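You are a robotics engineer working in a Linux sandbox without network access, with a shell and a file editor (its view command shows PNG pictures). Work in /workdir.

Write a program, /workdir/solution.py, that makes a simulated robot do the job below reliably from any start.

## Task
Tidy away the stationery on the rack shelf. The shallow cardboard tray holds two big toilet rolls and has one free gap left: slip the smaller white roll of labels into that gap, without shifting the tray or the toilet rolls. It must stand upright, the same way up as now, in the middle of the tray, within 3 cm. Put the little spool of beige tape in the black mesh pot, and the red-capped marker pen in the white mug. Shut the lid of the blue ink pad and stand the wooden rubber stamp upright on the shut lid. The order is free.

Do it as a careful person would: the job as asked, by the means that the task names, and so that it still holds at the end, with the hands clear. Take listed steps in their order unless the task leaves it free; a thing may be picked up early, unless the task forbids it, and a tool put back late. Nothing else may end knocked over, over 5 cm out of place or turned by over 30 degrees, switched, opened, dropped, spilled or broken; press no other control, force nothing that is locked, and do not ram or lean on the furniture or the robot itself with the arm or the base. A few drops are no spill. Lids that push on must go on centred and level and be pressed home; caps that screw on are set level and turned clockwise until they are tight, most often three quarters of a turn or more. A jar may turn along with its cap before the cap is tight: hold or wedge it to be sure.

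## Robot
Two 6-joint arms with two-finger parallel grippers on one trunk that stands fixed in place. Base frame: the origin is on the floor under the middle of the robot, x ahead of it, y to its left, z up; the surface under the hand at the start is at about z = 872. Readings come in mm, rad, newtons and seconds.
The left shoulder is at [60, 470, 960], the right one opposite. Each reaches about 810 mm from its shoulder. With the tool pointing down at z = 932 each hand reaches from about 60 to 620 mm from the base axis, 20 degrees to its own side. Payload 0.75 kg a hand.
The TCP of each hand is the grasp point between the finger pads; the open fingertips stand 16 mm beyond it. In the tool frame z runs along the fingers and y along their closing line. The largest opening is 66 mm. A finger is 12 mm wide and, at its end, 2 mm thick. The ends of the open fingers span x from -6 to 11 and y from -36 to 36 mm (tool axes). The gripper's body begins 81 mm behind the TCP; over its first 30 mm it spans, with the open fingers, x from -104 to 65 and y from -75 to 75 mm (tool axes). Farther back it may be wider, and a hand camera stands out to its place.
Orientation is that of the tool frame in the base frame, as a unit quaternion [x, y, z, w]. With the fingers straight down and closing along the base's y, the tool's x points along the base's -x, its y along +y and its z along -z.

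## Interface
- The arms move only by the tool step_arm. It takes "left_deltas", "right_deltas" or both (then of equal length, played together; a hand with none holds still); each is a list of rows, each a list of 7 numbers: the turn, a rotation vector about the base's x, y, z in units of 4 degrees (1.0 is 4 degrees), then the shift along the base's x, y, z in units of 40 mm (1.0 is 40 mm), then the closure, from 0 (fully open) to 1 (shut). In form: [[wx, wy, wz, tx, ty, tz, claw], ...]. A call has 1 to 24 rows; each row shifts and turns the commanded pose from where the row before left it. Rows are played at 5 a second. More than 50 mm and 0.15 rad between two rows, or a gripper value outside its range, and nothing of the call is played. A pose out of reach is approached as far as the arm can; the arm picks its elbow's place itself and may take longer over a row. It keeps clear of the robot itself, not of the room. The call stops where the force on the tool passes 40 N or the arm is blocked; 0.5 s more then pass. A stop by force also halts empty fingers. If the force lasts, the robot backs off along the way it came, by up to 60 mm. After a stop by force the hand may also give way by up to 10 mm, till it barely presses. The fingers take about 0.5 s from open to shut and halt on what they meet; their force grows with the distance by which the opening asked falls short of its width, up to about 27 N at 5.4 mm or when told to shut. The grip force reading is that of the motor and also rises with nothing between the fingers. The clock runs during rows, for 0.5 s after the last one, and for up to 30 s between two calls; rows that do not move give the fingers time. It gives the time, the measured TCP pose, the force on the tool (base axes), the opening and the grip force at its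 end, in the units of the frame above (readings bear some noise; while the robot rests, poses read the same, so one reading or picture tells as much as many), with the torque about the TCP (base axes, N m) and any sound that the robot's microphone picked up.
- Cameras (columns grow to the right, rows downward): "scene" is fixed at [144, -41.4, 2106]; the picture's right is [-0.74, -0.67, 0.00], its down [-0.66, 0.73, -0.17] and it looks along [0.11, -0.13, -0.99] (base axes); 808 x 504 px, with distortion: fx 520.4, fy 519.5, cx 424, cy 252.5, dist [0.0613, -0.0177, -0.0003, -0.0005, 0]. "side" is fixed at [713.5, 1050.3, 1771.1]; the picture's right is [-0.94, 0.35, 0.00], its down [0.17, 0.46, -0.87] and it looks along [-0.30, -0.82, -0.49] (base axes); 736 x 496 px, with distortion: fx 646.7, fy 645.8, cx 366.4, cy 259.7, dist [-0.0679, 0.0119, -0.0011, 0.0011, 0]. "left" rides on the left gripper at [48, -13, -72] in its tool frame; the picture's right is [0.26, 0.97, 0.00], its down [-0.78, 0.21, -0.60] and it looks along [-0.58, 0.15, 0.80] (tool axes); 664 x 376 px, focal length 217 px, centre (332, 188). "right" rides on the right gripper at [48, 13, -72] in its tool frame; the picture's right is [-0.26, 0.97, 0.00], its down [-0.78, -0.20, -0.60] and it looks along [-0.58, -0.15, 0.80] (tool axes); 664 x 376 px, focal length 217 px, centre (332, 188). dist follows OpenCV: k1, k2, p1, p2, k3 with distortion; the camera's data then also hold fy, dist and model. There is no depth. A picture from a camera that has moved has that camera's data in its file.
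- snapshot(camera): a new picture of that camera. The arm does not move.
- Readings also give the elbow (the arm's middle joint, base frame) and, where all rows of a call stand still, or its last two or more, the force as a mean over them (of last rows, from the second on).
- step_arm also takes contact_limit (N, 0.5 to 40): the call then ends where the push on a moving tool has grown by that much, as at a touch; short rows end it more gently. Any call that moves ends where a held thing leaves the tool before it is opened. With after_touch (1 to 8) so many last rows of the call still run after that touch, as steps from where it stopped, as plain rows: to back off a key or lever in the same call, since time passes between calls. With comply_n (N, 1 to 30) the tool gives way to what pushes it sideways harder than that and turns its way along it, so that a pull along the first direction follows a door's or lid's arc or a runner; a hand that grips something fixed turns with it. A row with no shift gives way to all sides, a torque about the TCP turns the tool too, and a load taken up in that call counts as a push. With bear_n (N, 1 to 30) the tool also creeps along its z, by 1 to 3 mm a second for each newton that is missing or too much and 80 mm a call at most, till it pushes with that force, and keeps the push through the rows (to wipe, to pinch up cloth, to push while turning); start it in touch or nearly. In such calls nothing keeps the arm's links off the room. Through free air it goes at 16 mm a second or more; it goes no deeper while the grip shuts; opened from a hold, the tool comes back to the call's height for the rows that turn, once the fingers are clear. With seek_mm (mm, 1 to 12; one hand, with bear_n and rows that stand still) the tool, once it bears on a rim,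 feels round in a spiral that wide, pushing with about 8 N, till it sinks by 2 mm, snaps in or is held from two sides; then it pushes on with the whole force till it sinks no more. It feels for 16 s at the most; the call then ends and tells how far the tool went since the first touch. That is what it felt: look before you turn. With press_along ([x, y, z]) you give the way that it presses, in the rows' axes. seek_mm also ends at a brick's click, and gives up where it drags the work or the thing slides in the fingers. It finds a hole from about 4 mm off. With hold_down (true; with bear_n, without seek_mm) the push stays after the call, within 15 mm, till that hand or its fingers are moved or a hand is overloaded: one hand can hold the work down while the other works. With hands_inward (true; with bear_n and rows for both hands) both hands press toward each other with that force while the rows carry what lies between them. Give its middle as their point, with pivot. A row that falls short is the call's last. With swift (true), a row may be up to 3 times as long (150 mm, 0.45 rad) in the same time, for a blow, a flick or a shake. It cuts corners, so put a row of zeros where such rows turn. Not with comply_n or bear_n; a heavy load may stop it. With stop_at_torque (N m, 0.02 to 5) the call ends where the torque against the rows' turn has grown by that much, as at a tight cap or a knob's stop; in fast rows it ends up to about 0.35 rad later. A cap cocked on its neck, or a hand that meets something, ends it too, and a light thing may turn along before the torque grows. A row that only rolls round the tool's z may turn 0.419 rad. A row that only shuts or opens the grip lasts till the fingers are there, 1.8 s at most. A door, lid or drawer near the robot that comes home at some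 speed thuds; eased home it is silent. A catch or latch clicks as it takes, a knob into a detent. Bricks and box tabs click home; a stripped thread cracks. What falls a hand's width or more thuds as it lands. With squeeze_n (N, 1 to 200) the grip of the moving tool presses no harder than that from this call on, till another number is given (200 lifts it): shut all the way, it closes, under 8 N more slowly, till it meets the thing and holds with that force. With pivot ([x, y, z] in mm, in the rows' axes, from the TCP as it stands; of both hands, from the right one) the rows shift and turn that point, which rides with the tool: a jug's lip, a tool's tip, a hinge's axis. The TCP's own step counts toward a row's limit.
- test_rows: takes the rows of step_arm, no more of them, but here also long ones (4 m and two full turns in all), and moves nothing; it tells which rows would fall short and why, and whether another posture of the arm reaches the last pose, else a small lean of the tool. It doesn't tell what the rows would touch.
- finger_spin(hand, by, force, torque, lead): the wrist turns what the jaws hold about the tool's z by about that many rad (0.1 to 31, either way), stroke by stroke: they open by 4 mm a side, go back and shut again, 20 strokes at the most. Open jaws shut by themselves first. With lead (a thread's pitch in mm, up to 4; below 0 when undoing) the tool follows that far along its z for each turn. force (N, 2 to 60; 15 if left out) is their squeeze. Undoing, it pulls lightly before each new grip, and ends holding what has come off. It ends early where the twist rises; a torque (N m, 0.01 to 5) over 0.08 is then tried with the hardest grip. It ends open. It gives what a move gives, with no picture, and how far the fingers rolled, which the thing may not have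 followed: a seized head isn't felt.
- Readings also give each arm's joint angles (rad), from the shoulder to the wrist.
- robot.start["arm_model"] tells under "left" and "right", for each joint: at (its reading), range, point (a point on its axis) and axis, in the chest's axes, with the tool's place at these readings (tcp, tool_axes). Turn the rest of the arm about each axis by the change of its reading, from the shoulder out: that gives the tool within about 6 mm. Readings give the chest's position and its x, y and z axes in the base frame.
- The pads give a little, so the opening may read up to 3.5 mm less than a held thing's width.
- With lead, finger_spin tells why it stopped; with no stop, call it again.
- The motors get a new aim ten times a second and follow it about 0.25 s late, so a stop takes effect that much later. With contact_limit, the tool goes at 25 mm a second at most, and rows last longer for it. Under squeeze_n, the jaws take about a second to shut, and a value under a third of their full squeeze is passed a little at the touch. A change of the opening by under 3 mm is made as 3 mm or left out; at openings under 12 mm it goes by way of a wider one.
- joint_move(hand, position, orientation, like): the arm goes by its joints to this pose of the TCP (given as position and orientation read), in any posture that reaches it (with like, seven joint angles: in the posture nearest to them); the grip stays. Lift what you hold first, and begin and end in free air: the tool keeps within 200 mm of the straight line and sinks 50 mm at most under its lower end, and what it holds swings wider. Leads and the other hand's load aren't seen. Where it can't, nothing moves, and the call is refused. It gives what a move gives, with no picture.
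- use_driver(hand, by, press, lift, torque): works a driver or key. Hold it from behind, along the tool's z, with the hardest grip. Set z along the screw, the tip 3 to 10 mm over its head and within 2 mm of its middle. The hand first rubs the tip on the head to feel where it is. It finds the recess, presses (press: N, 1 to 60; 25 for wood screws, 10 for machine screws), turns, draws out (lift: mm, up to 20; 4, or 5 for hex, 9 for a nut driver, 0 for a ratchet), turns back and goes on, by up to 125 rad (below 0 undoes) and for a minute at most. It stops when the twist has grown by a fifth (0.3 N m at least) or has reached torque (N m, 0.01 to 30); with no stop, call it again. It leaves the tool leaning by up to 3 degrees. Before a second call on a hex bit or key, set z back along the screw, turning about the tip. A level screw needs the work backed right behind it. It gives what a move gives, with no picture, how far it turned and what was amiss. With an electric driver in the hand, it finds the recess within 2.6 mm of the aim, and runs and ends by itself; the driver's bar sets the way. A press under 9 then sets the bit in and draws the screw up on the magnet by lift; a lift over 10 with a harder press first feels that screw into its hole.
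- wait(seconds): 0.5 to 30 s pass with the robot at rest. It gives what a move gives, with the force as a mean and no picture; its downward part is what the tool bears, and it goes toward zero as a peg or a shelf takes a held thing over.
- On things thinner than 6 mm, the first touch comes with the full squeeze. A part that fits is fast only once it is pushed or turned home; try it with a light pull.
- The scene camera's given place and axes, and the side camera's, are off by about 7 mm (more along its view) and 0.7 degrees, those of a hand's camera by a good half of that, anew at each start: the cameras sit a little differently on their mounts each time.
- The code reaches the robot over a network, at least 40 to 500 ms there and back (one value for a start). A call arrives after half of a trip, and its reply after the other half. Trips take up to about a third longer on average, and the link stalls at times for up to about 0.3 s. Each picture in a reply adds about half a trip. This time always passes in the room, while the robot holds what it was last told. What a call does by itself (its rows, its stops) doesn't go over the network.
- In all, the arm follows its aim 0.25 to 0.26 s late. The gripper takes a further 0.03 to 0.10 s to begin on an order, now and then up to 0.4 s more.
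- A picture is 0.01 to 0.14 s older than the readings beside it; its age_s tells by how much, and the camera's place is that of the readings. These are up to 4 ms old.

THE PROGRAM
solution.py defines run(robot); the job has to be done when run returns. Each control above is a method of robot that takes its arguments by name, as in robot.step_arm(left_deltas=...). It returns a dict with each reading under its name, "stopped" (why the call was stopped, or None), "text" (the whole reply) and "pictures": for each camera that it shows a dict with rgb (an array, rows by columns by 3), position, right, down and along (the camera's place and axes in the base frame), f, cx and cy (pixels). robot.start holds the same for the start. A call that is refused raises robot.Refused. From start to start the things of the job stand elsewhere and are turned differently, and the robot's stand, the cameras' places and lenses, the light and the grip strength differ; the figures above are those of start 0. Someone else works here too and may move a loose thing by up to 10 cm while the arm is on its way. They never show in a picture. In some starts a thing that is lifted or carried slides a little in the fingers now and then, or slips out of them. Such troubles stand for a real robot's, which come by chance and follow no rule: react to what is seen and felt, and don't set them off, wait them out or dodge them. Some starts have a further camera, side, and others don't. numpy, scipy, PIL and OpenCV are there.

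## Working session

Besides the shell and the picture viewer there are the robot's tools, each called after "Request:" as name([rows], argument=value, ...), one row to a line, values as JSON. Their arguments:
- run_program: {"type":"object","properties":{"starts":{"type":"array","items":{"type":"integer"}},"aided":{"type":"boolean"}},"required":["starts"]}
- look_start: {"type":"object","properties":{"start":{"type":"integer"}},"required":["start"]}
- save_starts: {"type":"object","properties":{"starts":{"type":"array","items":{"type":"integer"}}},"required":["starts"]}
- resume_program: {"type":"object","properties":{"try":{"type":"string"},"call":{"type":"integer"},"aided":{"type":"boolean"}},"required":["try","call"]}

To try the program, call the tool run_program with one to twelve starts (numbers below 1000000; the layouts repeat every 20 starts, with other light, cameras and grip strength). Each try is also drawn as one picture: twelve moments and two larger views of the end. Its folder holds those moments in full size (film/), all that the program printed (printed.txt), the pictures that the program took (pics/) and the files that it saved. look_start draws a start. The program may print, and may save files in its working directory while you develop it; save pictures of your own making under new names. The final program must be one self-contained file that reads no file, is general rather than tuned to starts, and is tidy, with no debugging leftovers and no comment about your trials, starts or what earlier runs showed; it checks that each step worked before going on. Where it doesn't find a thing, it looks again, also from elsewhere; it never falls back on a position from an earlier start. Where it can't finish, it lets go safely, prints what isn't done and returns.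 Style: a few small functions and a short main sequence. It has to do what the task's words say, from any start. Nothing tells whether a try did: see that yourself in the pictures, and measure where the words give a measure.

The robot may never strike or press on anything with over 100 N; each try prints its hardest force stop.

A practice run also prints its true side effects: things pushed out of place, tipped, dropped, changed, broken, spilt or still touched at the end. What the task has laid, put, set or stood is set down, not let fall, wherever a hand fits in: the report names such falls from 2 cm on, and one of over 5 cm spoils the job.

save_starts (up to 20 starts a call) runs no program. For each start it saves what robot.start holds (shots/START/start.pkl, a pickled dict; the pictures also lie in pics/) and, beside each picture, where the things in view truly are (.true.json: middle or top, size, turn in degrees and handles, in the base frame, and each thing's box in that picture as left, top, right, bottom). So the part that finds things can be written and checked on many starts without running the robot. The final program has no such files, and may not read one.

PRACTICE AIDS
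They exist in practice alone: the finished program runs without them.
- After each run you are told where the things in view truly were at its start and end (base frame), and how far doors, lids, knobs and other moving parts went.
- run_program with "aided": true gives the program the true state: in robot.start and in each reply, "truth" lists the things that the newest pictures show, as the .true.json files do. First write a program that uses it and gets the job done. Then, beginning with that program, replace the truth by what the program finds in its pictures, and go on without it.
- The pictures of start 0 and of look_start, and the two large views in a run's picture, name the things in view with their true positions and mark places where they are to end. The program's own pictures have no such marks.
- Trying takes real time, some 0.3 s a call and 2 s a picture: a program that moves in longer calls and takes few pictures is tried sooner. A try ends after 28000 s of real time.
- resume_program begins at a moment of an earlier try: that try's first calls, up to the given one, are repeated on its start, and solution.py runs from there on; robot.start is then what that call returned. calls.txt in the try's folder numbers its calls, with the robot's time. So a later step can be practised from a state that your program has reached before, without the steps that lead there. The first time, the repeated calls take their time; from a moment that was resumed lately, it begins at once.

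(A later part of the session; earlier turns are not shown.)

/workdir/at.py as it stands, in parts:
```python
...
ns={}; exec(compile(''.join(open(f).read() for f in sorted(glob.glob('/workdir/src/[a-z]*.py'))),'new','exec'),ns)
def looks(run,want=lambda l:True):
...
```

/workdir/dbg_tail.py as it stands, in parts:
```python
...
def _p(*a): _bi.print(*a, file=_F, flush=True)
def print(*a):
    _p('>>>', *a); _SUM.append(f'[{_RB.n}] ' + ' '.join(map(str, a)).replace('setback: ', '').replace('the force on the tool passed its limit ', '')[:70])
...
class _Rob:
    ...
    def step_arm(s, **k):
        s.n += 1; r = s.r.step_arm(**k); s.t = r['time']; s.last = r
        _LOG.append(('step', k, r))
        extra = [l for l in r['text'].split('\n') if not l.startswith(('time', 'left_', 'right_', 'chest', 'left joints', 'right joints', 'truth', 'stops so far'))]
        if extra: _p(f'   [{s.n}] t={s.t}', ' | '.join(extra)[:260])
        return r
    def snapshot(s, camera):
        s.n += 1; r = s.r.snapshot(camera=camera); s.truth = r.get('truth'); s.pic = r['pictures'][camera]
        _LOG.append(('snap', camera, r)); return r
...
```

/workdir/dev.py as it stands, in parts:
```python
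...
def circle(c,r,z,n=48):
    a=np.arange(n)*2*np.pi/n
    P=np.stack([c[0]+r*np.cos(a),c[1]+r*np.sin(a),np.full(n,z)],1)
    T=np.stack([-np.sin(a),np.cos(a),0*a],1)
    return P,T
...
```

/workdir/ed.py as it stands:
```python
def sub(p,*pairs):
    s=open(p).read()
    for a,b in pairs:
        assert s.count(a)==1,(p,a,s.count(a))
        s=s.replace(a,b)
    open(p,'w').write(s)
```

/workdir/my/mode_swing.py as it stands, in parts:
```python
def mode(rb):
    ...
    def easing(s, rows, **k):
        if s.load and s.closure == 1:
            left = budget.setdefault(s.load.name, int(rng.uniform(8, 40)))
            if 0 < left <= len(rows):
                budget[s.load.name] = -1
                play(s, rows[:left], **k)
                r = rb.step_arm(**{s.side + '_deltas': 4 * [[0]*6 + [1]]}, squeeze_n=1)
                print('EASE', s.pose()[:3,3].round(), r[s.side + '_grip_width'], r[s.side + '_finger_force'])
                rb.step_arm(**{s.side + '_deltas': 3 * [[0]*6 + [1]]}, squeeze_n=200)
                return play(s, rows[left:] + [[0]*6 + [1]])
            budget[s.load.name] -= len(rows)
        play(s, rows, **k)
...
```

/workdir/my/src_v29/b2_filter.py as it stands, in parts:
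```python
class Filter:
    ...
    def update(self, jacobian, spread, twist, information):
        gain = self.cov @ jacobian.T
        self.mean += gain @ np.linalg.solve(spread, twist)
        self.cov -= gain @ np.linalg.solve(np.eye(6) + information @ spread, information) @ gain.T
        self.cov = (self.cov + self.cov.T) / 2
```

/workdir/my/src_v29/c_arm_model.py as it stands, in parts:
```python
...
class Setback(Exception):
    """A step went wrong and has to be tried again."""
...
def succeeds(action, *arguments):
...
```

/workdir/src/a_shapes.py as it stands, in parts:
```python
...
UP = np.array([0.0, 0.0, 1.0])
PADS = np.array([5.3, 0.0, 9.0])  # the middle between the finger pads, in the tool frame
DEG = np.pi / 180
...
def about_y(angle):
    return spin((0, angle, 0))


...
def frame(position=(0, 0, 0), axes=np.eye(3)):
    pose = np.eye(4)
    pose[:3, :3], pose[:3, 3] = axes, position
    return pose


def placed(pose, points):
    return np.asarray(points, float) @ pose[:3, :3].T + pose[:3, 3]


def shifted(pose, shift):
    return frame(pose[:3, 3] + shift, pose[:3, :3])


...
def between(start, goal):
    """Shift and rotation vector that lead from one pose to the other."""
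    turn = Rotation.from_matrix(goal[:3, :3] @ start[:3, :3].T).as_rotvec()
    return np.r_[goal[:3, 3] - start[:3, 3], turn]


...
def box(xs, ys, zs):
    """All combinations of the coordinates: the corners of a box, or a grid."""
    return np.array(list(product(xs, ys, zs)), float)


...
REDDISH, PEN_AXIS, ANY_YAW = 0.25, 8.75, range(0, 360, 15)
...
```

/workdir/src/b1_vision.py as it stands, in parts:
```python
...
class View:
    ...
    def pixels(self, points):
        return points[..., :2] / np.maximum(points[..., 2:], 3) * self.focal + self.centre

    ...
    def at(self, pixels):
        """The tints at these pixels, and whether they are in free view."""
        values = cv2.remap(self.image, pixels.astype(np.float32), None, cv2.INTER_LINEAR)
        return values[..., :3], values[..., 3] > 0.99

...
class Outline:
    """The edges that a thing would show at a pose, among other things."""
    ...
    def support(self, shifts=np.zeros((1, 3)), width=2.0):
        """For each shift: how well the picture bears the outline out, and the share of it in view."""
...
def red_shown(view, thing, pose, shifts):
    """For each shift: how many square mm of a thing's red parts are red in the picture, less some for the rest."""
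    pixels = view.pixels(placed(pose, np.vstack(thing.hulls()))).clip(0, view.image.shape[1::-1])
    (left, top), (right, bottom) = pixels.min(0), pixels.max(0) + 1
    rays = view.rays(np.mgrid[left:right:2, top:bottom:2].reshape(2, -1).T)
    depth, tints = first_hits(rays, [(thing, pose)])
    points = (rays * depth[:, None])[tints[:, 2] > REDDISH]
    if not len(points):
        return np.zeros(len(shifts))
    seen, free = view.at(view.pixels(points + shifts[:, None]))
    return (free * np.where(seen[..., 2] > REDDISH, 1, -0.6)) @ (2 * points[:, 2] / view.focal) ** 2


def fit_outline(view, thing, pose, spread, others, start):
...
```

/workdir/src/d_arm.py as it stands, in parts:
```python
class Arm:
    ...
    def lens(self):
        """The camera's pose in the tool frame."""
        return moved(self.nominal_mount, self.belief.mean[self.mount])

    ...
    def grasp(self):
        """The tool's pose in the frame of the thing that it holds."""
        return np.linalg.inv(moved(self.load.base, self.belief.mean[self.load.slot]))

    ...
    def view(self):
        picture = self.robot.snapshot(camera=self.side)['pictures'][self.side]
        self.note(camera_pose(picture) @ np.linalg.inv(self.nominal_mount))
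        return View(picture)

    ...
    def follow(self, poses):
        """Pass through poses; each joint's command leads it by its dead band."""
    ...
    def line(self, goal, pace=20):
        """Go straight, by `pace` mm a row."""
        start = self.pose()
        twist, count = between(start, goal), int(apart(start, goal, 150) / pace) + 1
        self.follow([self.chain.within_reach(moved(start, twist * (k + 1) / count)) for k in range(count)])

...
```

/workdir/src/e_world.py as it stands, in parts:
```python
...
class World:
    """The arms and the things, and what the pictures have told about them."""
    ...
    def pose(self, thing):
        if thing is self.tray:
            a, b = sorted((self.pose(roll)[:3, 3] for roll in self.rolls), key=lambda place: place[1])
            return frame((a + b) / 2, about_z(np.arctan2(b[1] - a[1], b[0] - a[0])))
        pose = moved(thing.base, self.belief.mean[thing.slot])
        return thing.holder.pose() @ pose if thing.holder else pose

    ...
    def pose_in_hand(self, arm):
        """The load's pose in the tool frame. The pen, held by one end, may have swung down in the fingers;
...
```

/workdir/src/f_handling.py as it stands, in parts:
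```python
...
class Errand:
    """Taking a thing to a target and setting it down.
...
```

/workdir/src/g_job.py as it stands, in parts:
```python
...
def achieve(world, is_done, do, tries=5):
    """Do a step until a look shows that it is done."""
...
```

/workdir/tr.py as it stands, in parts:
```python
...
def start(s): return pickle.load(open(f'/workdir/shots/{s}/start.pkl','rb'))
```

Request:
run_program(starts=[116,107,100], aided=true)

```text
start 116: the program ran to its end; ended at 129 s after 51 calls; force stops 0; side effects: none; picture: runs/034_start116/film.png
truly, at the start (base frame, mm): label roll middle [295.0, -281.0, 898.0], turned 67.0 degrees; delivery tray top [448.0, -250.0, 876.0], turned -90.0 degrees; tape roll on its spool middle [283.0, -173.0, 893.0], turned -163.0 degrees; pen pot middle [528.0, -30.0, 921.0], turned -90.0 degrees; marker pen middle [324.0, -415.0, 881.0], turned 96.0 degrees; mug middle [583.0, -497.0, 919.0], turned 142.0 degrees; ink pad lid middle [478.0, 80.0, 916.0], turned to 100.2 degrees (shut 0.0, open 180.0); rubber stamp middle [288.0, 33.0, 911.0], turned 76.0 degrees; ink pad middle [430.0, 90.0, 879.0], turned -101.0 degrees; toilet roll middle [448.0, -160.0, 925.0], turned -90.0 degrees; toilet roll middle [448.0, -340.0, 925.0], turned -90.0 degrees; cardboard tray middle [448.0, -250.0, 887.0], turned -90.0 degrees; family pad pack middle [597.0, 285.0, 924.0], turned -93.0 degrees; day pad pack middle [638.0, -251.0, 914.0], turned -87.0 degrees
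truly, at the end (base frame, mm): label roll middle [295.0, -281.0, 898.0], turned 67.0 degrees; delivery tray top [448.0, -250.0, 876.0], turned -90.0 degrees; tape roll on its spool middle [283.0, -173.0, 893.0], turned -163.0 degrees; pen pot middle [528.0, -30.0, 921.0], turned -90.0 degrees; marker pen middle [595.0, -507.0, 946.0], turned 52.0 degrees; mug middle [583.0, -497.0, 919.0], turned 142.0 degrees; ink pad lid middle [478.0, 80.0, 916.0], turned to 100.2 degrees (shut 0.0, open 180.0); rubber stamp middle [288.0, 33.0, 911.0], turned 76.0 degrees; ink pad middle [430.0, 90.0, 879.0], turned -101.0 degrees; bench scale tare button middle [719.0, -590.0, 891.0], slid to -0.0 (shut 0.0, open 2.0); toilet roll middle [448.0, -340.0, 925.0], turned -90.0 degrees; bench scale middle [805.0, -535.0, 881.0], turned -90.0 degrees; day pad pack middle [638.0, -251.0, 914.0], turned -87.0 degrees; day pad pack middle [709.0, -256.0, 913.0], turned -88.0 degrees; cardboard tray middle [448.0, -250.0, 887.0], turned -90.0 degrees; day pad pack middle [778.0, -256.0, 913.0], turned -89.0 degrees
truly, parts that move: ink pad lid turns from 0 (shut) to 180 (open) degrees: 100.2 at the start, 100.2 to 100.2 on the way, 100.2 at the end; bench scale tare button slides from 0 (shut) to 2 (open) mm: -0 at the start, -0 to -0 on the way, -0 at the end; scanner power switch turns from -10 (shut) to 10 (open) degrees: -10 at the start, -10 to -10 on the way, -10 at the end
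[29] EASE [ 322. -461. 1051.] 16.5 3.5; [51] True | real 118

start 107: the program ran to its end; ended at 97 s after 48 calls; force stops 0; side effects: none; picture: runs/034_start107/film.png
truly, at the start (base frame, mm): label roll middle [273.0, -349.0, 898.0], turned 161.0 degrees; delivery tray top [470.0, -320.0, 876.0], turned -90.0 degrees; tape roll on its spool middle [265.0, -257.0, 893.0], turned 32.0 degrees; pen pot middle [541.0, -103.0, 921.0], turned -80.0 degrees; marker pen middle [359.0, -388.0, 881.0], turned -94.0 degrees; mug middle [452.0, -538.0, 919.0], turned -176.0 degrees; ink pad lid middle [490.0, 91.0, 916.0], turned to 100.2 degrees (shut 0.0, open 180.0); rubber stamp middle [397.0, -76.0, 911.0], turned 51.0 degrees; ink pad middle [460.0, 52.0, 879.0], turned -37.0 degrees; toilet roll middle [470.0, -230.0, 925.0], turned -90.0 degrees; toilet roll middle [470.0, -410.0, 925.0], turned -90.0 degrees; cardboard tray middle [470.0, -320.0, 887.0], turned -90.0 degrees; day pad pack middle [660.0, -320.0, 914.0], turned -87.0 degrees; long pad pack middle [659.0, -177.0, 913.0], turned -92.0 degrees
truly, at the end (base frame, mm): label roll middle [273.0, -349.0, 898.0], turned 161.0 degrees; delivery tray top [470.0, -320.0, 876.0], turned -90.0 degrees; tape roll on its spool middle [265.0, -257.0, 893.0], turned 32.0 degrees; pen pot middle [541.0, -103.0, 921.0], turned -80.0 degrees; marker pen middle [470.0, -541.0, 946.0], turned 13.0 degrees; mug middle [452.0, -538.0, 919.0], turned -176.0 degrees; ink pad lid middle [490.0, 91.0, 916.0], turned to 100.2 degrees (shut 0.0, open 180.0); rubber stamp middle [397.0, -76.0, 911.0], turned 51.0 degrees; ink pad middle [460.0, 52.0, 879.0], turned -37.0 degrees;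 toilet roll middle [470.0, -410.0, 925.0], turned -90.0 degrees; bench scale tare button middle [719.0, -590.0, 891.0], slid to -0.0 (shut 0.0, open 2.0); cardboard tray middle [470.0, -320.0, 887.0], turned -90.0 degrees; day pad pack middle [660.0, -320.0, 914.0], turned -87.0 degrees; toilet roll middle [470.0, -230.0, 925.0], turned -90.0 degrees; bench scale middle [805.0, -535.0, 881.0], turned -90.0 degrees; day pad pack middle [731.0, -326.0, 913.0], turned -88.0 degrees
truly, parts that move: ink pad lid turns from 0 (shut) to 180 (open) degrees: 100.2 at the start, 100.2 to 100.2 on the way, 100.2 at the end; bench scale tare button slides from 0 (shut) to 2 (open) mm: -0 at the start, -0 to -0 on the way, -0 at the end; black flask flip lid turns from 0 (shut) to 125 (open) degrees: 0.5 at the start, 0.5 to 0.5 on the way, 0.5 at the end
[28] EASE [ 447. -468. 1111.] 17.4 3.5; [48] True | real 96

start 100: the program ran to its end; ended at 131 s after 55 calls; force stops 0; side effects: none; picture: runs/034_start100/film.png
truly, at the start (base frame, mm): label roll middle [287.0, -283.0, 898.0], turned -60.0 degrees; delivery tray top [448.0, -250.0, 876.0], turned -90.0 degrees; tape roll on its spool middle [309.0, -152.0, 893.0], turned 136.0 degrees; pen pot middle [549.0, -18.0, 921.0], turned -17.0 degrees; marker pen middle [361.0, -442.0, 881.0], turned -179.0 degrees; mug middle [416.0, -587.0, 919.0], turned -111.0 degrees; ink pad lid middle [334.0, 104.0, 916.0], turned to 100.2 degrees (shut 0.0, open 180.0); rubber stamp middle [279.0, -6.0, 911.0], turned 152.0 degrees; ink pad middle [383.0, 101.0, 879.0], turned 87.0 degrees; toilet roll middle [448.0, -340.0, 925.0], turned -90.0 degrees; toilet roll middle [448.0, -160.0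, 925.0], turned -90.0 degrees; cardboard tray middle [448.0, -250.0, 887.0], turned -90.0 degrees; day pad pack middle [638.0, -250.0, 914.0], turned -87.0 degrees; family pad pack middle [597.0, 285.0, 924.0], turned -93.0 degrees
truly, at the end (base frame, mm): label roll middle [287.0, -283.0, 898.0], turned -60.0 degrees; delivery tray top [448.0, -250.0, 876.0], turned -90.0 degrees; tape roll on its spool middle [309.0, -152.0, 893.0], turned 136.0 degrees; pen pot middle [549.0, -18.0, 921.0], turned -17.0 degrees; marker pen middle [422.0, -571.0, 946.0], turned -68.0 degrees; mug middle [416.0, -587.0, 919.0], turned -111.0 degrees; ink pad lid middle [334.0, 104.0, 916.0], turned to 100.2 degrees (shut 0.0, open 180.0); rubber stamp middle [279.0, -6.0, 911.0], turned 152.0 degrees; ink pad middle [383.0, 101.0, 879.0], turned 87.0 degrees; toilet roll middle [448.0, -340.0, 925.0], turned -90.0 degrees; bench scale tare button middle [719.0, -590.0, 891.0], slid to -0.0 (shut 0.0, open 2.0); cardboard tray middle [448.0, -250.0, 887.0], turned -90.0 degrees; day pad pack middle [638.0, -250.0, 914.0], turned -87.0 degrees; bench scale middle [805.0, -535.0, 881.0], turned -90.0 degrees; scanner power switch middle [792.0, -734.0, 904.0], turned to -10.0 degrees (shut -10.0, open 10.0); toilet roll middle [448.0, -160.0, 925.0], turned -90.0 degrees
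truly, parts that move: ink pad lid turns from 0 (shut) to 180 (open) degrees: 100.2 at the start, 100.2 to 100.2 on the way, 100.2 at the end; bench scale tare button slides from 0 (shut) to 2 (open) mm: -0 at the start, -0 to -0 on the way, -0 at the end; scanner power switch turns from -10 (shut) to 10 (open) degrees: -10 at the start, -10 to -10 on the way, -10 at the end
[34] EASE [ 440. -567. 1108.] 19.8 3.3; [55] True | real 104
```

```bash
cd /workdir && python - <<'E'
from ed import sub
sub('my/mode_swing.py',
('''                r = rb.step_arm(**{s.side + '_deltas': 4 * [[0]*6 + [1]]}, squeeze_n=1)
                print('EASE', s.pose()[:3,3].round(), r[s.side + '_grip_width'], r[s.side + '_finger_force'])
''','''                w = rb.step_arm(**{s.side + '_deltas': 4 * [[0]*6 + [1]]}, squeeze_n=1)[s.side + '_grip_width']
                def tilt():
                    rb.snapshot(s.side); return ([t.get('tilt') for t in rb.truth if t['name'] == 'marker pen'] + [None])[0]
                t0 = tilt()
                for ask in np.arange(w - .9, w + .8, .15):
                    r = rb.step_arm(**{s.side + '_deltas': 2 * [[0]*6 + [1 - ask / 66]]}); t = tilt()
                    _p('ease', ask, r[s.side + '_grip_width'], r[s.side + '_finger_force'], t0, t)
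                    if t is None or abs(t - t0) > 15: break
                print('EASE', s.pose()[:3,3].round(), t0, t)
'''))
E
cp my/mode_swing.py my/mode.py
```

```text
(no output)
```

Request:
resume_program(try="034_start116", call=8, aided=true)

```text
start 116: the program crashed; ended at 29 s after 0 calls; force stops 0; side effects: none; picture: runs/035_start116/film.png
truly, at the start (base frame, mm): label roll middle [295.0, -281.0, 898.0], turned 67.0 degrees; delivery tray top [448.0, -250.0, 876.0], turned -90.0 degrees; tape roll on its spool middle [283.0, -173.0, 893.0], turned -163.0 degrees; pen pot middle [528.0, -30.0, 921.0], turned -90.0 degrees; marker pen middle [324.0, -415.0, 881.0], turned 96.0 degrees; mug middle [583.0, -497.0, 919.0], turned 142.0 degrees; ink pad lid middle [478.0, 80.0, 916.0], turned to 100.2 degrees (shut 0.0, open 180.0); rubber stamp middle [288.0, 33.0, 911.0], turned 76.0 degrees; ink pad middle [430.0, 90.0, 879.0], turned -101.0 degrees; toilet roll middle [448.0, -160.0, 925.0], turned -90.0 degrees; toilet roll middle [448.0, -340.0, 925.0], turned -90.0 degrees; cardboard tray middle [448.0, -250.0, 887.0], turned -90.0 degrees; family pad pack middle [597.0, 285.0, 924.0], turned -93.0 degrees; day pad pack middle [638.0, -251.0, 914.0], turned -87.0 degrees
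truly, at the end (base frame, mm): label roll middle [295.0, -281.0, 898.0], turned 67.0 degrees; delivery tray top [448.0, -250.0, 876.0], turned -90.0 degrees; tape roll on its spool middle [283.0, -173.0, 893.0], turned -163.0 degrees; pen pot middle [528.0, -30.0, 921.0], turned -90.0 degrees; marker pen middle [324.0, -415.0, 881.0], turned 96.0 degrees; mug middle [583.0, -497.0, 919.0], turned 142.0 degrees; ink pad lid middle [478.0, 80.0, 916.0], turned to 100.2 degrees (shut 0.0, open 180.0); rubber stamp middle [288.0, 33.0, 911.0], turned 76.0 degrees; ink pad middle [430.0, 90.0, 879.0], turned -101.0 degrees; toilet roll middle [448.0, -160.0, 925.0], turned -90.0 degrees; cardboard tray middle [448.0, -250.0, 887.0], turned -90.0 degrees; long pad pack middle [637.0, -106.0, 913.0], turned -92.0 degrees; toilet roll middle [448.0, -340.0, 925.0], turned -90.0 degrees; day pad pack middle [638.0, -251.0, 914.0], turned -87.0 degrees; long pad pack middle [692.0, -108.0, 913.0], turned -93.0 degrees; night pad pack middle [653.0, 88.0, 912.0], turned -87.0 degrees
truly, parts that move: ink pad lid turns from 0 (shut) to 180 (open) degrees: 100.2 at the start, 100.2 to 100.2 on the way, 100.2 at the end
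 | real 0
Traceback (most recent call last):
  File "solution.py", line 1453, in run
    try: _mode(_RB)
         ~~~~~^^^^^
  File "solution.py", line 1449, in _mode
    exec(open('/workdir/my/mode.py').read(), globals()); mode(rb)
                                                         ~~~~^^^^
  File "<string>", line 32, in mode
  File "solution.py", line 716, in __init__
    self.arms = self.right, self.left = Arm(robot, 'right', self.belief), Arm(robot, 'left', self.belief)
                                                                          ~~~^^^^^^^^^^^^^^^^^^^^^^^^^^^^
  File "solution.py", line 554, in __init__
    self.nominal_mount = np.linalg.inv(tool) @ camera_pose(robot.start['pictures'][side])
                                                           ~~~~~~~~~~~~~~~~~~~~~~~^^^^^^
KeyError: 'left'
```

Request:
run_program(starts=[116], aided=true)

```text
start 116: the program ran to its end; ended at 201 s after 101 calls; force stops 0; side effects: none; picture: runs/036_start116/film.png
truly, at the start (base frame, mm): label roll middle [295.0, -281.0, 898.0], turned 67.0 degrees; delivery tray top [448.0, -250.0, 876.0], turned -90.0 degrees; tape roll on its spool middle [283.0, -173.0, 893.0], turned -163.0 degrees; pen pot middle [528.0, -30.0, 921.0], turned -90.0 degrees; marker pen middle [324.0, -415.0, 881.0], turned 96.0 degrees; mug middle [583.0, -497.0, 919.0], turned 142.0 degrees; ink pad lid middle [478.0, 80.0, 916.0], turned to 100.2 degrees (shut 0.0, open 180.0); rubber stamp middle [288.0, 33.0, 911.0], turned 76.0 degrees; ink pad middle [430.0, 90.0, 879.0], turned -101.0 degrees; toilet roll middle [448.0, -160.0, 925.0], turned -90.0 degrees; toilet roll middle [448.0, -340.0, 925.0], turned -90.0 degrees; cardboard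 tray middle [448.0, -250.0, 887.0], turned -90.0 degrees; family pad pack middle [597.0, 285.0, 924.0], turned -93.0 degrees; day pad pack middle [638.0, -251.0, 914.0], turned -87.0 degrees
truly, at the end (base frame, mm): label roll middle [295.0, -281.0, 898.0], turned 67.0 degrees; delivery tray top [448.0, -250.0, 876.0], turned -90.0 degrees; tape roll on its spool middle [283.0, -173.0, 893.0], turned -163.0 degrees; pen pot middle [528.0, -30.0, 921.0], turned -90.0 degrees; marker pen middle [597.0, -507.0, 946.0], turned 18.0 degrees; mug middle [583.0, -497.0, 919.0], turned 142.0 degrees; ink pad lid middle [478.0, 80.0, 916.0], turned to 100.2 degrees (shut 0.0, open 180.0); rubber stamp middle [288.0, 33.0, 911.0], turned 76.0 degrees; ink pad middle [430.0, 90.0, 879.0], turned -101.0 degrees; bench scale tare button middle [719.0, -590.0, 891.0], slid to -0.0 (shut 0.0, open 2.0); toilet roll middle [448.0, -340.0, 925.0], turned -90.0 degrees; bench scale middle [805.0, -535.0, 881.0], turned -90.0 degrees; day pad pack middle [638.0, -251.0, 914.0], turned -87.0 degrees; day pad pack middle [709.0, -256.0, 913.0], turned -88.0 degrees; cardboard tray middle [448.0, -250.0, 887.0], turned -90.0 degrees; day pad pack middle [778.0, -256.0, 913.0], turned -89.0 degrees
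truly, parts that move: ink pad lid turns from 0 (shut) to 180 (open) degrees: 100.2 at the start, 100.2 to 100.2 on the way, 100.2 at the end; bench scale tare button slides from 0 (shut) to 2 (open) mm: -0 at the start, -0 to -0 on the way, -0 at the end; scanner power switch turns from -10 (shut) to 10 (open) degrees: -10 at the start, -10 to -10 on the way, -10 at the end
[54] EASE [ 322. -462. 1050.] 4 0; [56] the marker pen has slipped out of the fingers; [56] the marker pen has to be taken again; [101] True | real 154
```

```bash
cd /workdir && grep -A40 -m1 '^ease' runs/036_start116/dbg.txt | cut -c1-190
```

```text
ease 15.6 16.5 3.7 4 4
ease 15.75 16.5 3.2 4 4
ease 15.9 16.5 3.6 4 4
ease 16.05 16.5 3.5 4 4
ease 16.200000000000003 16.5 3.8 4 4
   [41] t=90.0 heard: thud
ease 16.35 14.4 0.0 4 0
ease 16.5 17.5 0.1 4 0
ease 16.650000000000002 14.4 0.1 4 0
ease 16.800000000000004 17.5 0.0 4 0
ease 16.950000000000003 17.5 0.1 4 0
ease 17.1 17.5 0.1 4 0
ease 17.250000000000004 17.5 0.0 4 0
>>> EASE [ 322. -462. 1050.] 4 0
>>> setback: the marker pen has slipped out of the fingers
>>> setback: the marker pen has to be taken again
   [57] grip 12.0 -> 12.0
   [58] grip 66.0 -> 65.9
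[60] r3 [ 573. -518. 1039.] w66 2s: mug .58/1.0
        T mark [ 326. -416.  881.] tilt 0/1 err [ -7.3  -0.6 214.9] | mug [ 598. -509.  919.] tilt 0/0 err [-9.2  1.6  0.1]
[62] r3 [ 573. -520. 1039.] w66 2s: mug .58/1.0
        T mark [ 326. -416.  881.] tilt 0/1 err [ -7.3  -0.6 214.9] | mug [ 598. -509.  919.] tilt 0/0 err [-9.   1.6  0.1]
[64] r3 [ 279. -283. 1124.] w66 5s: toil .85/.8 toil .69/.6 labe .82/1.0 tape .90/1.0 stam .85/1.0 mark .84/1.0
        T mark [ 326. -416.  881.] tilt 0/1 err [-9.2  0.  -1.2] | mug [ 598. -509.  919.] tilt 0/0 err [-9.1  1.8  0.1]
[66] r3 [ 367. -348. 1074.] w66 1s: toil .79/1.0 labe .79/.5 tape .85/.5 mark .81/1.0
        T mark [ 326. -416.  881.] tilt 0/0 err [-9.4  0.3 -0.3] | mug [ 598. -509.  919.] tilt 0/0 err [-9.1  1.6  0.1]
      plan 4.1 [0.42, 0.0, -0.0, 0.16, -0.11, 2.17]
== marker pen: right tool z [ -8.  67. -74.] q [ -25.    7.  129.   35.   71. -141.] (4s)
[69] r3 [ 323. -466.  950.] w66 3s: toil .44/.3 toil .56/.5 ink  .57/.3@100 mark .73/1.0 stam .49/.7 !labe .19/1.0
        T mark [ 326. -416.  881.] tilt 0/0 err [-8.8 -0.1 -0.3] | mug [ 598. -509.  919.] tilt 0/0 err [-8.9  1.4  0.1]
   [70] grip 32 -> 31.9
[72] r3 [ 325. -470.  918.] w32 2s: toil .58/.4 mark .65/1.0 stam .71/.3 !labe .09/.5
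        T mark [ 326. -416.  881.] tilt 0/0 err [-8.3 -1.  -0.1] | mug [ 598. -509.  919.] tilt 0/0 err [-8.9  1.4  0.1]
   [73] settle x1 err [-0.3  0.7  0.3] F[ 2. -0.  6.]
   [75] settle x1 err [-0.4 -0.5  0.4] F[ 2. -2.  6.]
[76] r3 [ 324. -470.  893.] w32 2s: toil .47/.4 mark .55/1.0
        T mark [ 326. -416.  881.] tilt 0/1 err [-8.1 -1.7 -0. ] | mug [ 598. -509.  919.] tilt 0/0 err [-9.   1.4  0.1]
   [77] grip 0 -> 15.6
[79] r3 [ 324. -469.  907.] w16 1s: 
        T mark [ 325. -415.  896.] tilt 2/1 err [-7.  -1.7 -0.3] | mug [ 598. -509.  919.] tilt 0/0 err [-9.   1.4  0.1]
[82] r3 [ 575. -520. 1105.] w16 1s: toil .74/.3 mug .59/1.0
```

```bash
cd /workdir && cat > my/mode_swing.py <<'E'
def mode(rb):
    """pen step only; after the first lowering, the pen is made to swing in the fingers and lifted out again"""
    import zlib
    rng = np.random.default_rng(zlib.crc32(rb.start['pictures']['right']['rgb'].tobytes()))
    place = Errand.place; done = []
    def swinging(s, arm, values):
        place(s, arm, values)
        if done: return
        done.append(1)
        rb.step_arm(**{arm.side + '_deltas': 4 * [[0]*6 + [1]]}, squeeze_n=1)
        P = shifted(arm.pose(), 12 * UP); arm.line(P, 6)
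        down = P[:3, :3].T @ -UP; a = np.arctan2(down[0], down[2]) * rng.uniform(.7, 1.15)
        arm.follow([P @ frame(PADS, about_y(a * k)) @ frame(-PADS) for k in np.linspace(0, 1, 20)])
        rb.step_arm(**{arm.side + '_deltas': 3 * [[0]*6 + [1]]}, squeeze_n=200)
        arm.line(shifted(arm.pose(), 130 * UP), 10); arm.line(shifted(arm.pose(), (-80, 60, 0)))
        raise Setback(f'TURNED {a/DEG:.0f}')
    Errand.place = swinging
    pih = World.pose_in_hand
    def spy(w, arm):
        q = pih(w, arm); a = between(np.linalg.inv(arm.grasp()), q)[4] / DEG
        if abs(a) > 1: print(f'SWUNG {a:.0f}')
        return q
    World.pose_in_hand = spy
    world = World(rb); succeeds(world.sweep, world.things)
    print(achieve(world, pen_is_in_mug, put_pen_in_mug))
E
cp my/mode_swing.py my/mode.py
```

```text
(no output)
```

Request:
run_program(starts=[116,107,100], aided=true)

```text
start 116: the program ran to its end; ended at 166 s after 69 calls; force stops 0; side effects: none; picture: runs/037_start116/film.png
truly, at the start (base frame, mm): label roll middle [295.0, -281.0, 898.0], turned 67.0 degrees; delivery tray top [448.0, -250.0, 876.0], turned -90.0 degrees; tape roll on its spool middle [283.0, -173.0, 893.0], turned -163.0 degrees; pen pot middle [528.0, -30.0, 921.0], turned -90.0 degrees; marker pen middle [324.0, -415.0, 881.0], turned 96.0 degrees; mug middle [583.0, -497.0, 919.0], turned 142.0 degrees; ink pad lid middle [478.0, 80.0, 916.0], turned to 100.2 degrees (shut 0.0, open 180.0); rubber stamp middle [288.0, 33.0, 911.0], turned 76.0 degrees; ink pad middle [430.0, 90.0, 879.0], turned -101.0 degrees; toilet roll middle [448.0, -160.0, 925.0], turned -90.0 degrees; toilet roll middle [448.0, -340.0, 925.0], turned -90.0 degrees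; cardboard tray middle [448.0, -250.0, 887.0], turned -90.0 degrees; family pad pack middle [597.0, 285.0, 924.0], turned -93.0 degrees; day pad pack middle [638.0, -251.0, 914.0], turned -87.0 degrees
truly, at the end (base frame, mm): label roll middle [295.0, -281.0, 898.0], turned 67.0 degrees; delivery tray top [448.0, -250.0, 876.0], turned -90.0 degrees; tape roll on its spool middle [283.0, -173.0, 893.0], turned -163.0 degrees; pen pot middle [528.0, -30.0, 921.0], turned -90.0 degrees; marker pen middle [584.0, -514.0, 943.0], turned 32.0 degrees; mug middle [583.0, -497.0, 919.0], turned 142.0 degrees; ink pad lid middle [478.0, 80.0, 916.0], turned to 100.2 degrees (shut 0.0, open 180.0); rubber stamp middle [288.0, 33.0, 911.0], turned 76.0 degrees; ink pad middle [430.0, 90.0, 879.0], turned -101.0 degrees; bench scale tare button middle [719.0, -590.0, 891.0], slid to -0.0 (shut 0.0, open 2.0); toilet roll middle [448.0, -340.0, 925.0], turned -90.0 degrees; bench scale middle [805.0, -535.0, 881.0], turned -90.0 degrees; day pad pack middle [638.0, -251.0, 914.0], turned -87.0 degrees; day pad pack middle [709.0, -256.0, 913.0], turned -88.0 degrees; cardboard tray middle [448.0, -250.0, 887.0], turned -90.0 degrees; day pad pack middle [778.0, -256.0, 913.0], turned -89.0 degrees
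truly, parts that move: ink pad lid turns from 0 (shut) to 180 (open) degrees: 100.2 at the start, 100.2 to 100.2 on the way, 100.2 at the end; bench scale tare button slides from 0 (shut) to 2 (open) mm: -0 at the start, -0 to -0 on the way, -0 at the end; scanner power switch turns from -10 (shut) to 10 (open) degrees: -10 at the start, -10 to -10 on the way, -10 at the end
[50] TURNED -63; [52] SWUNG 42; [69] True | real 150

start 107: the program ran to its end; ended at 127 s after 62 calls; force stops 0; side effects: none; picture: runs/037_start107/film.png
truly, at the start (base frame, mm): label roll middle [273.0, -349.0, 898.0], turned 161.0 degrees; delivery tray top [470.0, -320.0, 876.0], turned -90.0 degrees; tape roll on its spool middle [265.0, -257.0, 893.0], turned 32.0 degrees; pen pot middle [541.0, -103.0, 921.0], turned -80.0 degrees; marker pen middle [359.0, -388.0, 881.0], turned -94.0 degrees; mug middle [452.0, -538.0, 919.0], turned -176.0 degrees; ink pad lid middle [490.0, 91.0, 916.0], turned to 100.2 degrees (shut 0.0, open 180.0); rubber stamp middle [397.0, -76.0, 911.0], turned 51.0 degrees; ink pad middle [460.0, 52.0, 879.0], turned -37.0 degrees; toilet roll middle [470.0, -230.0, 925.0], turned -90.0 degrees; toilet roll middle [470.0, -410.0, 925.0], turned -90.0 degrees; cardboard tray middle [470.0, -320.0, 887.0], turned -90.0 degrees; day pad pack middle [660.0, -320.0, 914.0], turned -87.0 degrees; long pad pack middle [659.0, -177.0, 913.0], turned -92.0 degrees
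truly, at the end (base frame, mm): label roll middle [273.0, -349.0, 898.0], turned 161.0 degrees; delivery tray top [470.0, -320.0, 876.0], turned -90.0 degrees; tape roll on its spool middle [265.0, -257.0, 893.0], turned 32.0 degrees; pen pot middle [541.0, -103.0, 921.0], turned -80.0 degrees; marker pen middle [466.0, -538.0, 946.0], turned -11.0 degrees; mug middle [451.0, -539.0, 919.0], turned -176.0 degrees; ink pad lid middle [490.0, 91.0, 916.0], turned to 100.2 degrees (shut 0.0, open 180.0); rubber stamp middle [397.0, -76.0, 911.0], turned 51.0 degrees; ink pad middle [460.0, 52.0, 879.0], turned -37.0 degrees; toilet roll middle [470.0, -410.0, 925.0], turned -90.0 degrees; cardboard tray middle [470.0, -320.0, 887.0], turned -90.0 degrees; bench scale tare button middle [719.0, -590.0, 891.0], slid to -0.0 (shut 0.0, open 2.0); day pad pack middle [660.0, -320.0, 914.0], turned -87.0 degrees; toilet roll middle [470.0, -230.0, 925.0], turned -90.0 degrees; day pad pack middle [731.0, -326.0, 913.0], turned -88.0 degrees; bench scale middle [805.0, -535.0, 881.0], turned -90.0 degrees
truly, parts that move: ink pad lid turns from 0 (shut) to 180 (open) degrees: 100.2 at the start, 100.2 to 100.2 on the way, 100.2 at the end; bench scale tare button slides from 0 (shut) to 2 (open) mm: -0 at the start, -0 to -0 on the way, -0 at the end; black flask flip lid turns from 0 (shut) to 125 (open) degrees: 0.5 at the start, 0.5 to 0.5 on the way, 0.5 at the end
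[43] TURNED -71; [45] SWUNG 66; [62] True | real 126

start 100: the program ran to its end; ended at 130 s after 52 calls; force stops 0; side effects: none; picture: runs/037_start100/film.png
truly, at the start (base frame, mm): label roll middle [287.0, -283.0, 898.0], turned -60.0 degrees; delivery tray top [448.0, -250.0, 876.0], turned -90.0 degrees; tape roll on its spool middle [309.0, -152.0, 893.0], turned 136.0 degrees; pen pot middle [549.0, -18.0, 921.0], turned -17.0 degrees; marker pen middle [361.0, -442.0, 881.0], turned -179.0 degrees; mug middle [416.0, -587.0, 919.0], turned -111.0 degrees; ink pad lid middle [334.0, 104.0, 916.0], turned to 100.2 degrees (shut 0.0, open 180.0); rubber stamp middle [279.0, -6.0, 911.0], turned 152.0 degrees; ink pad middle [383.0, 101.0, 879.0], turned 87.0 degrees; toilet roll middle [448.0, -340.0, 925.0], turned -90.0 degrees; toilet roll middle [448.0, -160.0, 925.0], turned -90.0 degrees; cardboard tray middle [448.0, -250.0, 887.0], turned -90.0 degrees; day pad pack middle [638.0, -250.0, 914.0], turned -87.0 degrees; family pad pack middle [597.0, 285.0, 924.0], turned -93.0 degrees
truly, at the end (base frame, mm): label roll middle [287.0, -283.0, 898.0], turned -60.0 degrees; delivery tray top [448.0, -250.0, 876.0], turned -90.0 degrees; tape roll on its spool middle [309.0, -152.0, 893.0], turned 136.0 degrees; pen pot middle [549.0, -18.0, 921.0], turned -17.0 degrees; marker pen middle [429.0, -582.0, 943.0], turned -62.0 degrees; mug middle [416.0, -587.0, 919.0], turned -111.0 degrees; ink pad lid middle [334.0, 104.0, 916.0], turned to 100.2 degrees (shut 0.0, open 180.0); rubber stamp middle [279.0, -6.0, 911.0], turned 152.0 degrees; ink pad middle [383.0, 101.0, 879.0], turned 87.0 degrees; toilet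 roll middle [448.0, -340.0, 925.0], turned -90.0 degrees; bench scale tare button middle [719.0, -590.0, 891.0], slid to -0.0 (shut 0.0, open 2.0); cardboard tray middle [448.0, -250.0, 887.0], turned -90.0 degrees; day pad pack middle [638.0, -250.0, 914.0], turned -87.0 degrees; bench scale middle [805.0, -535.0, 881.0], turned -90.0 degrees; scanner power switch middle [792.0, -734.0, 904.0], turned to -10.0 degrees (shut -10.0, open 10.0); toilet roll middle [448.0, -160.0, 925.0], turned -90.0 degrees
truly, parts that move: ink pad lid turns from 0 (shut) to 180 (open) degrees: 100.2 at the start, 100.2 to 100.2 on the way, 100.2 at the end; bench scale tare button slides from 0 (shut) to 2 (open) mm: -0 at the start, -0 to -0 on the way, -0 at the end; scanner power switch turns from -10 (shut) to 10 (open) degrees: -10 at the start, -10 to -10 on the way, -10 at the end
[48] the marker pen has slipped out of the fingers; [48] the marker pen has to be taken again; [52] True | real 106
```

```bash
cd /workdir && for s in 116 107 100; do echo $s; grep -A60 -m1 'TURNED' runs/037_start$s/dbg.txt | grep -v settle | cut -c1-120 | sed 's/| mug.*//' | head -24; done
```

```text
116
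>>> setback: TURNED -63
>>> SWUNG 42
[52] r3 [ 525. -540. 1106.] w16 1s: mug .55/1.0
        T mark [ 546. -557. 1055.] tilt 60/52 err [ 2.8 -8.7 -6.9] 
      plan 3.6 [0.7, 0.0, -0.0, 0.18, -0.17, 2.01]
[56] r3 [ 584. -514. 1131.] w16 1s: toil .65/.3 toil .69/.9 ink  .42/.7@100 mesh .62/1.0 tape .77/.9 stam .59/.8
        T mark [ 601. -505. 1076.] tilt 98/90 err [-11.4  -2.7 -12.1] 
[58] r3 [ 581. -513. 1094.] w16 1s: toil .65/.5 toil .66/.9 mesh .69/.7 tape .68/1.0 !ink  .18/.4@100
        T mark [ 599. -504. 1040.] tilt 98/90 err [-11.8  -3.  -12.7] 
[60] r3 [ 583. -511. 1059.] w16 1s: toil .60/.6 toil .65/.5 labe .58/.5 mug .56/.4 mesh .73/.4 tape .62/1.0
        T mark [ 600. -502. 1005.] tilt 99/90 err [-11.3  -2.8 -13.3] 
[62] r3 [ 584. -512. 1032.] w16 1s: toil .56/.7 toil .60/.3 labe .53/.5 mug .65/.4 mesh .73/.4 tape .56/.5
        T mark [ 602. -503.  978.] tilt 98/90 err [-12.2  -2.8 -12.6] 
   [65] grip 27 -> 26.4
   [67] grip 66.0 -> 65.5
[69] r3 [ 575. -492. 1042.] w66 2s: mug .55/1.0
        T mark [ 584. -514.  943.] tilt 116/90 err [5.9 8.6 8.2] 
>>> True
107
>>> setback: TURNED -71
>>> SWUNG 66
[45] r3 [ 535. -507. 1106.] w16 2s: mark .47/.8 mug .51/1.0
        T mark [ 541. -509. 1040.] tilt 83/83 err [-3.  -0.6 -6.9] 
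      plan 2.4 [-3.04, -0.0, -0.0, 0.04, 0.13, 2.04]
[49] r3 [ 460. -541. 1135.] w16 1s: mark .49/.8 toil .74/.6 toil .79/.9 labe .55/.4 mug .63/.8 tape .79/1.0 stam .59/.3
        T mark [ 465. -538. 1069.] tilt 88/90 err [ 0.1  1.  -5.6] 
[52] r3 [ 463. -539. 1098.] w16 1s: toil .65/.4 toil .74/.9 mug .55/.8 tape .79/.9
        T mark [ 468. -538. 1033.] tilt 89/90 err [ 0.3  1.5 -6.4] 
[54] r3 [ 462. -538. 1064.] w16 1s: toil .69/.8 mug .56/.7 tape .70/1.0
        T mark [ 467. -537.  998.] tilt 89/90 err [ 0.3  1.2 -6.1] 
[56] r3 [ 463. -538. 1037.] w16 1s: toil .63/.7 mug .53/.7 tape .68/1.0
        T mark [ 468. -537.  971.] tilt 89/90 err [-0.4  1.4 -5.6] 
   [58] grip 27 -> 26.7
   [60] grip 66.0 -> 65.7
[62] r3 [ 482. -551. 1040.] w66 3s: mug .56/1.0
        T mark [ 466. -538.  946.] tilt 90/90 err [0.7 2.3 5.6] 
>>> True
100
```

```bash
cd /workdir && export OMP_NUM_THREADS=1 && cat > sw5.py <<'E'
from at import *
globals().update({k:ns[k] for k in 'placed frame Outline UP shifted box View DEG about_y PADS between'.split()})
for run,n0,n1 in (('037_start116',46,52),('037_start107',38,45)):
    st,L=pickle.load(open(f'runs/{run}/log.pkl','rb'))
    prev=None
    for n,w,arm,T in looks(run,lambda l:l['load']==7):
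        if n<n0+3: prev=(w.pen.base.copy(),w.belief.mean[w.pen.slot].copy()); continue
        if 'marker pen' not in T or w.pose(w.pen)[2,3]<1000: continue
        w.pen.base,w.belief.mean[w.pen.slot]=prev
        ns['SHELF']=0
        q=arm.pose()@w.pose_in_hand(arm); t=T['marker pen']
        ns['SHELF']=872.
        print(run,n,placed(q,(43.8,0,8.75))-t['centre'],t['tilt'],np.degrees(np.arccos(q[2,2])).round())
E
python sw5.py; python - <<'E'
from ed import sub
sub('src/b1_vision.py',
('''    seen, free = view.at(view.pixels(points + shifts[:, None]))
    return (free * np.where(seen[..., 2] > REDDISH, 1, -0.6)) @ (2 * points[:, 2] / view.focal) ** 2
''','''    seen, free = view.at(view.pixels(points + shifts[:, None]))
    areas = (2 * points[:, 2] ** 2 / (points[:, 2] + shifts[:, 2:]) / view.focal) ** 2
    return (areas * free * np.where(seen[..., 2] > REDDISH, 1, -0.6)).sum(1)
'''))
E
python sw5.py; python sw.py | cut -c1-250 | head -6
```

```text
037_start116 52 [ 2.61 -8.57 -7.04] 60 52.0
037_start116 56 [-1.65  5.46 -9.61] 98 102.0
037_start107 45 [-2.94 -0.78 -7.95] 83 85.0
037_start107 49 [-32.12 -10.94   2.2 ] 88 52.0
037_start107 52 [-32.83 -10.06  -0.61] 89 55.0
037_start107 54 [-32.26  -9.96   1.56] 89 53.0
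037_start107 56 [-32.87 -10.02   2.19] 89 52.0
037_start116 52 [-8.85  5.36  3.6 ] 60 61.0
037_start116 56 [-6.53 -1.05  2.94] 98 96.0
037_start107 45 [-3.43 -0.36  1.29] 83 79.0
037_start107 49 [-32.12 -10.94   2.2 ] 88 52.0
037_start107 52 [-32.2   -9.81   1.26] 89 52.0
037_start107 54 [-32.26  -9.96   1.56] 89 53.0
037_start107 56 [-32.87 -10.02   2.19] 89 52.0
199 391/257@9>0 | 202 15/208@84>84 | 206 14/165@84>84 | 208 15/252@87>87 | 213 14/244@90>90 | 216 18/291@90>90 | 221 16/261@90>90 | 224 18/272@90>90 | 226 18/260@90>90 | 228 18/273@90>90 | 0.5433332920074463
90 [ 67.77  69.45  87.65 395.78]
540/551@9>0 x-2 (9_start204:177)
493/494@12>0 x-6 (4_start107:171)
69/68@-9>0 x105 (3_start100:340)
76/74@-11>0 x103 (3_start100:219)
```

```bash
cd /workdir && export OMP_NUM_THREADS=1 && cat > sw6.py <<'E'
from at import *
import cv2,json
globals().update({k:ns[k] for k in 'placed frame Outline UP shifted box View DEG about_y PADS between finger_hulls'.split()})
rs=ns['red_shown']; LOG=[]
def spy(v,t,p,s):
    r=rs(v,t,p,s); q=shifted(p,s[r.argmax()]); LOG.append((r.max(),q,Outline(v,t,q).support(box(*3*[(-2,0,2)]))[0].max())); return r
ns['red_shown']=spy; ims=[]
def show(w,arm,rgb,tag):
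    LOG.clear(); ns['SHELF']=0; q=w.pose_in_hand(arm); ns['SHELF']=872.; held=np.linalg.inv(arm.grasp())
    top=max(l[0] for l in LOG)
    print(tag,' '.join('%.0f:%.0f/%.0f'%(between(held,arm.lens()@l[1])[4]/DEG,l[0],100*l[2]) for l in LOG if l[0]>top-50))
    im=cv2.resize(rgb[20:260,240:420,::-1].copy(),None,fx=1.5,fy=1.5)
    for px in w.view.pixels(Outline(w.view,arm.load,np.linalg.inv(arm.lens())@q).points): cv2.circle(im,tuple(((px-(240,20))*1.5+.5).astype(int).tolist()),1,(0,255,0),-1)
    ims.append(im)
for run,n0 in (('037_start116',49),('037_start107',41)):
    st,L=pickle.load(open(f'runs/{run}/log.pkl','rb'))
    for n,w,arm,T in looks(run,lambda l:l['load']==7):
        if n<n0: prev=(w.pen.base.copy(),w.belief.mean[w.pen.slot].copy()); continue
        if n in (54,56) and run[-1]=='7' or n>56: continue
        w.pen.base,w.belief.mean[w.pen.slot]=prev
        show(w,arm,L[n-1][2]['pictures'][arm.side]['rgb'],n)
cv2.imwrite('my/a.jpg',np.hstack(ims))
E
python sw6.py
```

```text
52 30:78/13 33:88/14 36:96/14 39:106/13 42:113/15 45:117/18 48:121/30 51:125/45 54:116/40 57:118/19 60:106/13 63:94/11 66:77/10 120:77/6 123:87/5 126:87/7 129:80/8 132:78/5 135:83/9
56 30:71/2 33:86/0 36:96/11 39:106/11 42:111/18 45:114/22 48:121/43 51:114/39 54:116/26 57:118/16 60:107/12 63:93/11 66:78/10 120:77/5 123:86/4 126:89/5 129:79/4 132:78/4 135:81/7
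45 12:194/13 15:207/12 18:214/15 21:222/14 24:227/17 27:223/18 30:221/20 33:219/26 36:209/36 39:197/48 51:180/38 54:201/37 57:216/40 60:229/46 63:228/47 66:223/47 69:211/41 72:198/32 75:185/27
49 12:154/7 15:168/8 18:177/11 21:191/11 24:202/13 27:198/16 30:201/17 33:198/20 36:192/32 39:191/46 42:163/50 45:157/52 48:154/9 51:166/23 54:174/21 57:183/26 60:181/28 63:182/34 66:176/29 69:172/28 72:164/22
52 12:156/7 15:174/8 18:178/11 21:194/12 24:206/14 27:202/17 30:202/18 33:204/23 36:196/33 39:192/50 42:165/54 45:160/52 48:158/15 51:168/36 54:176/36 57:188/32 60:181/24 63:180/31 66:177/31 69:170/25 72:160/22
```

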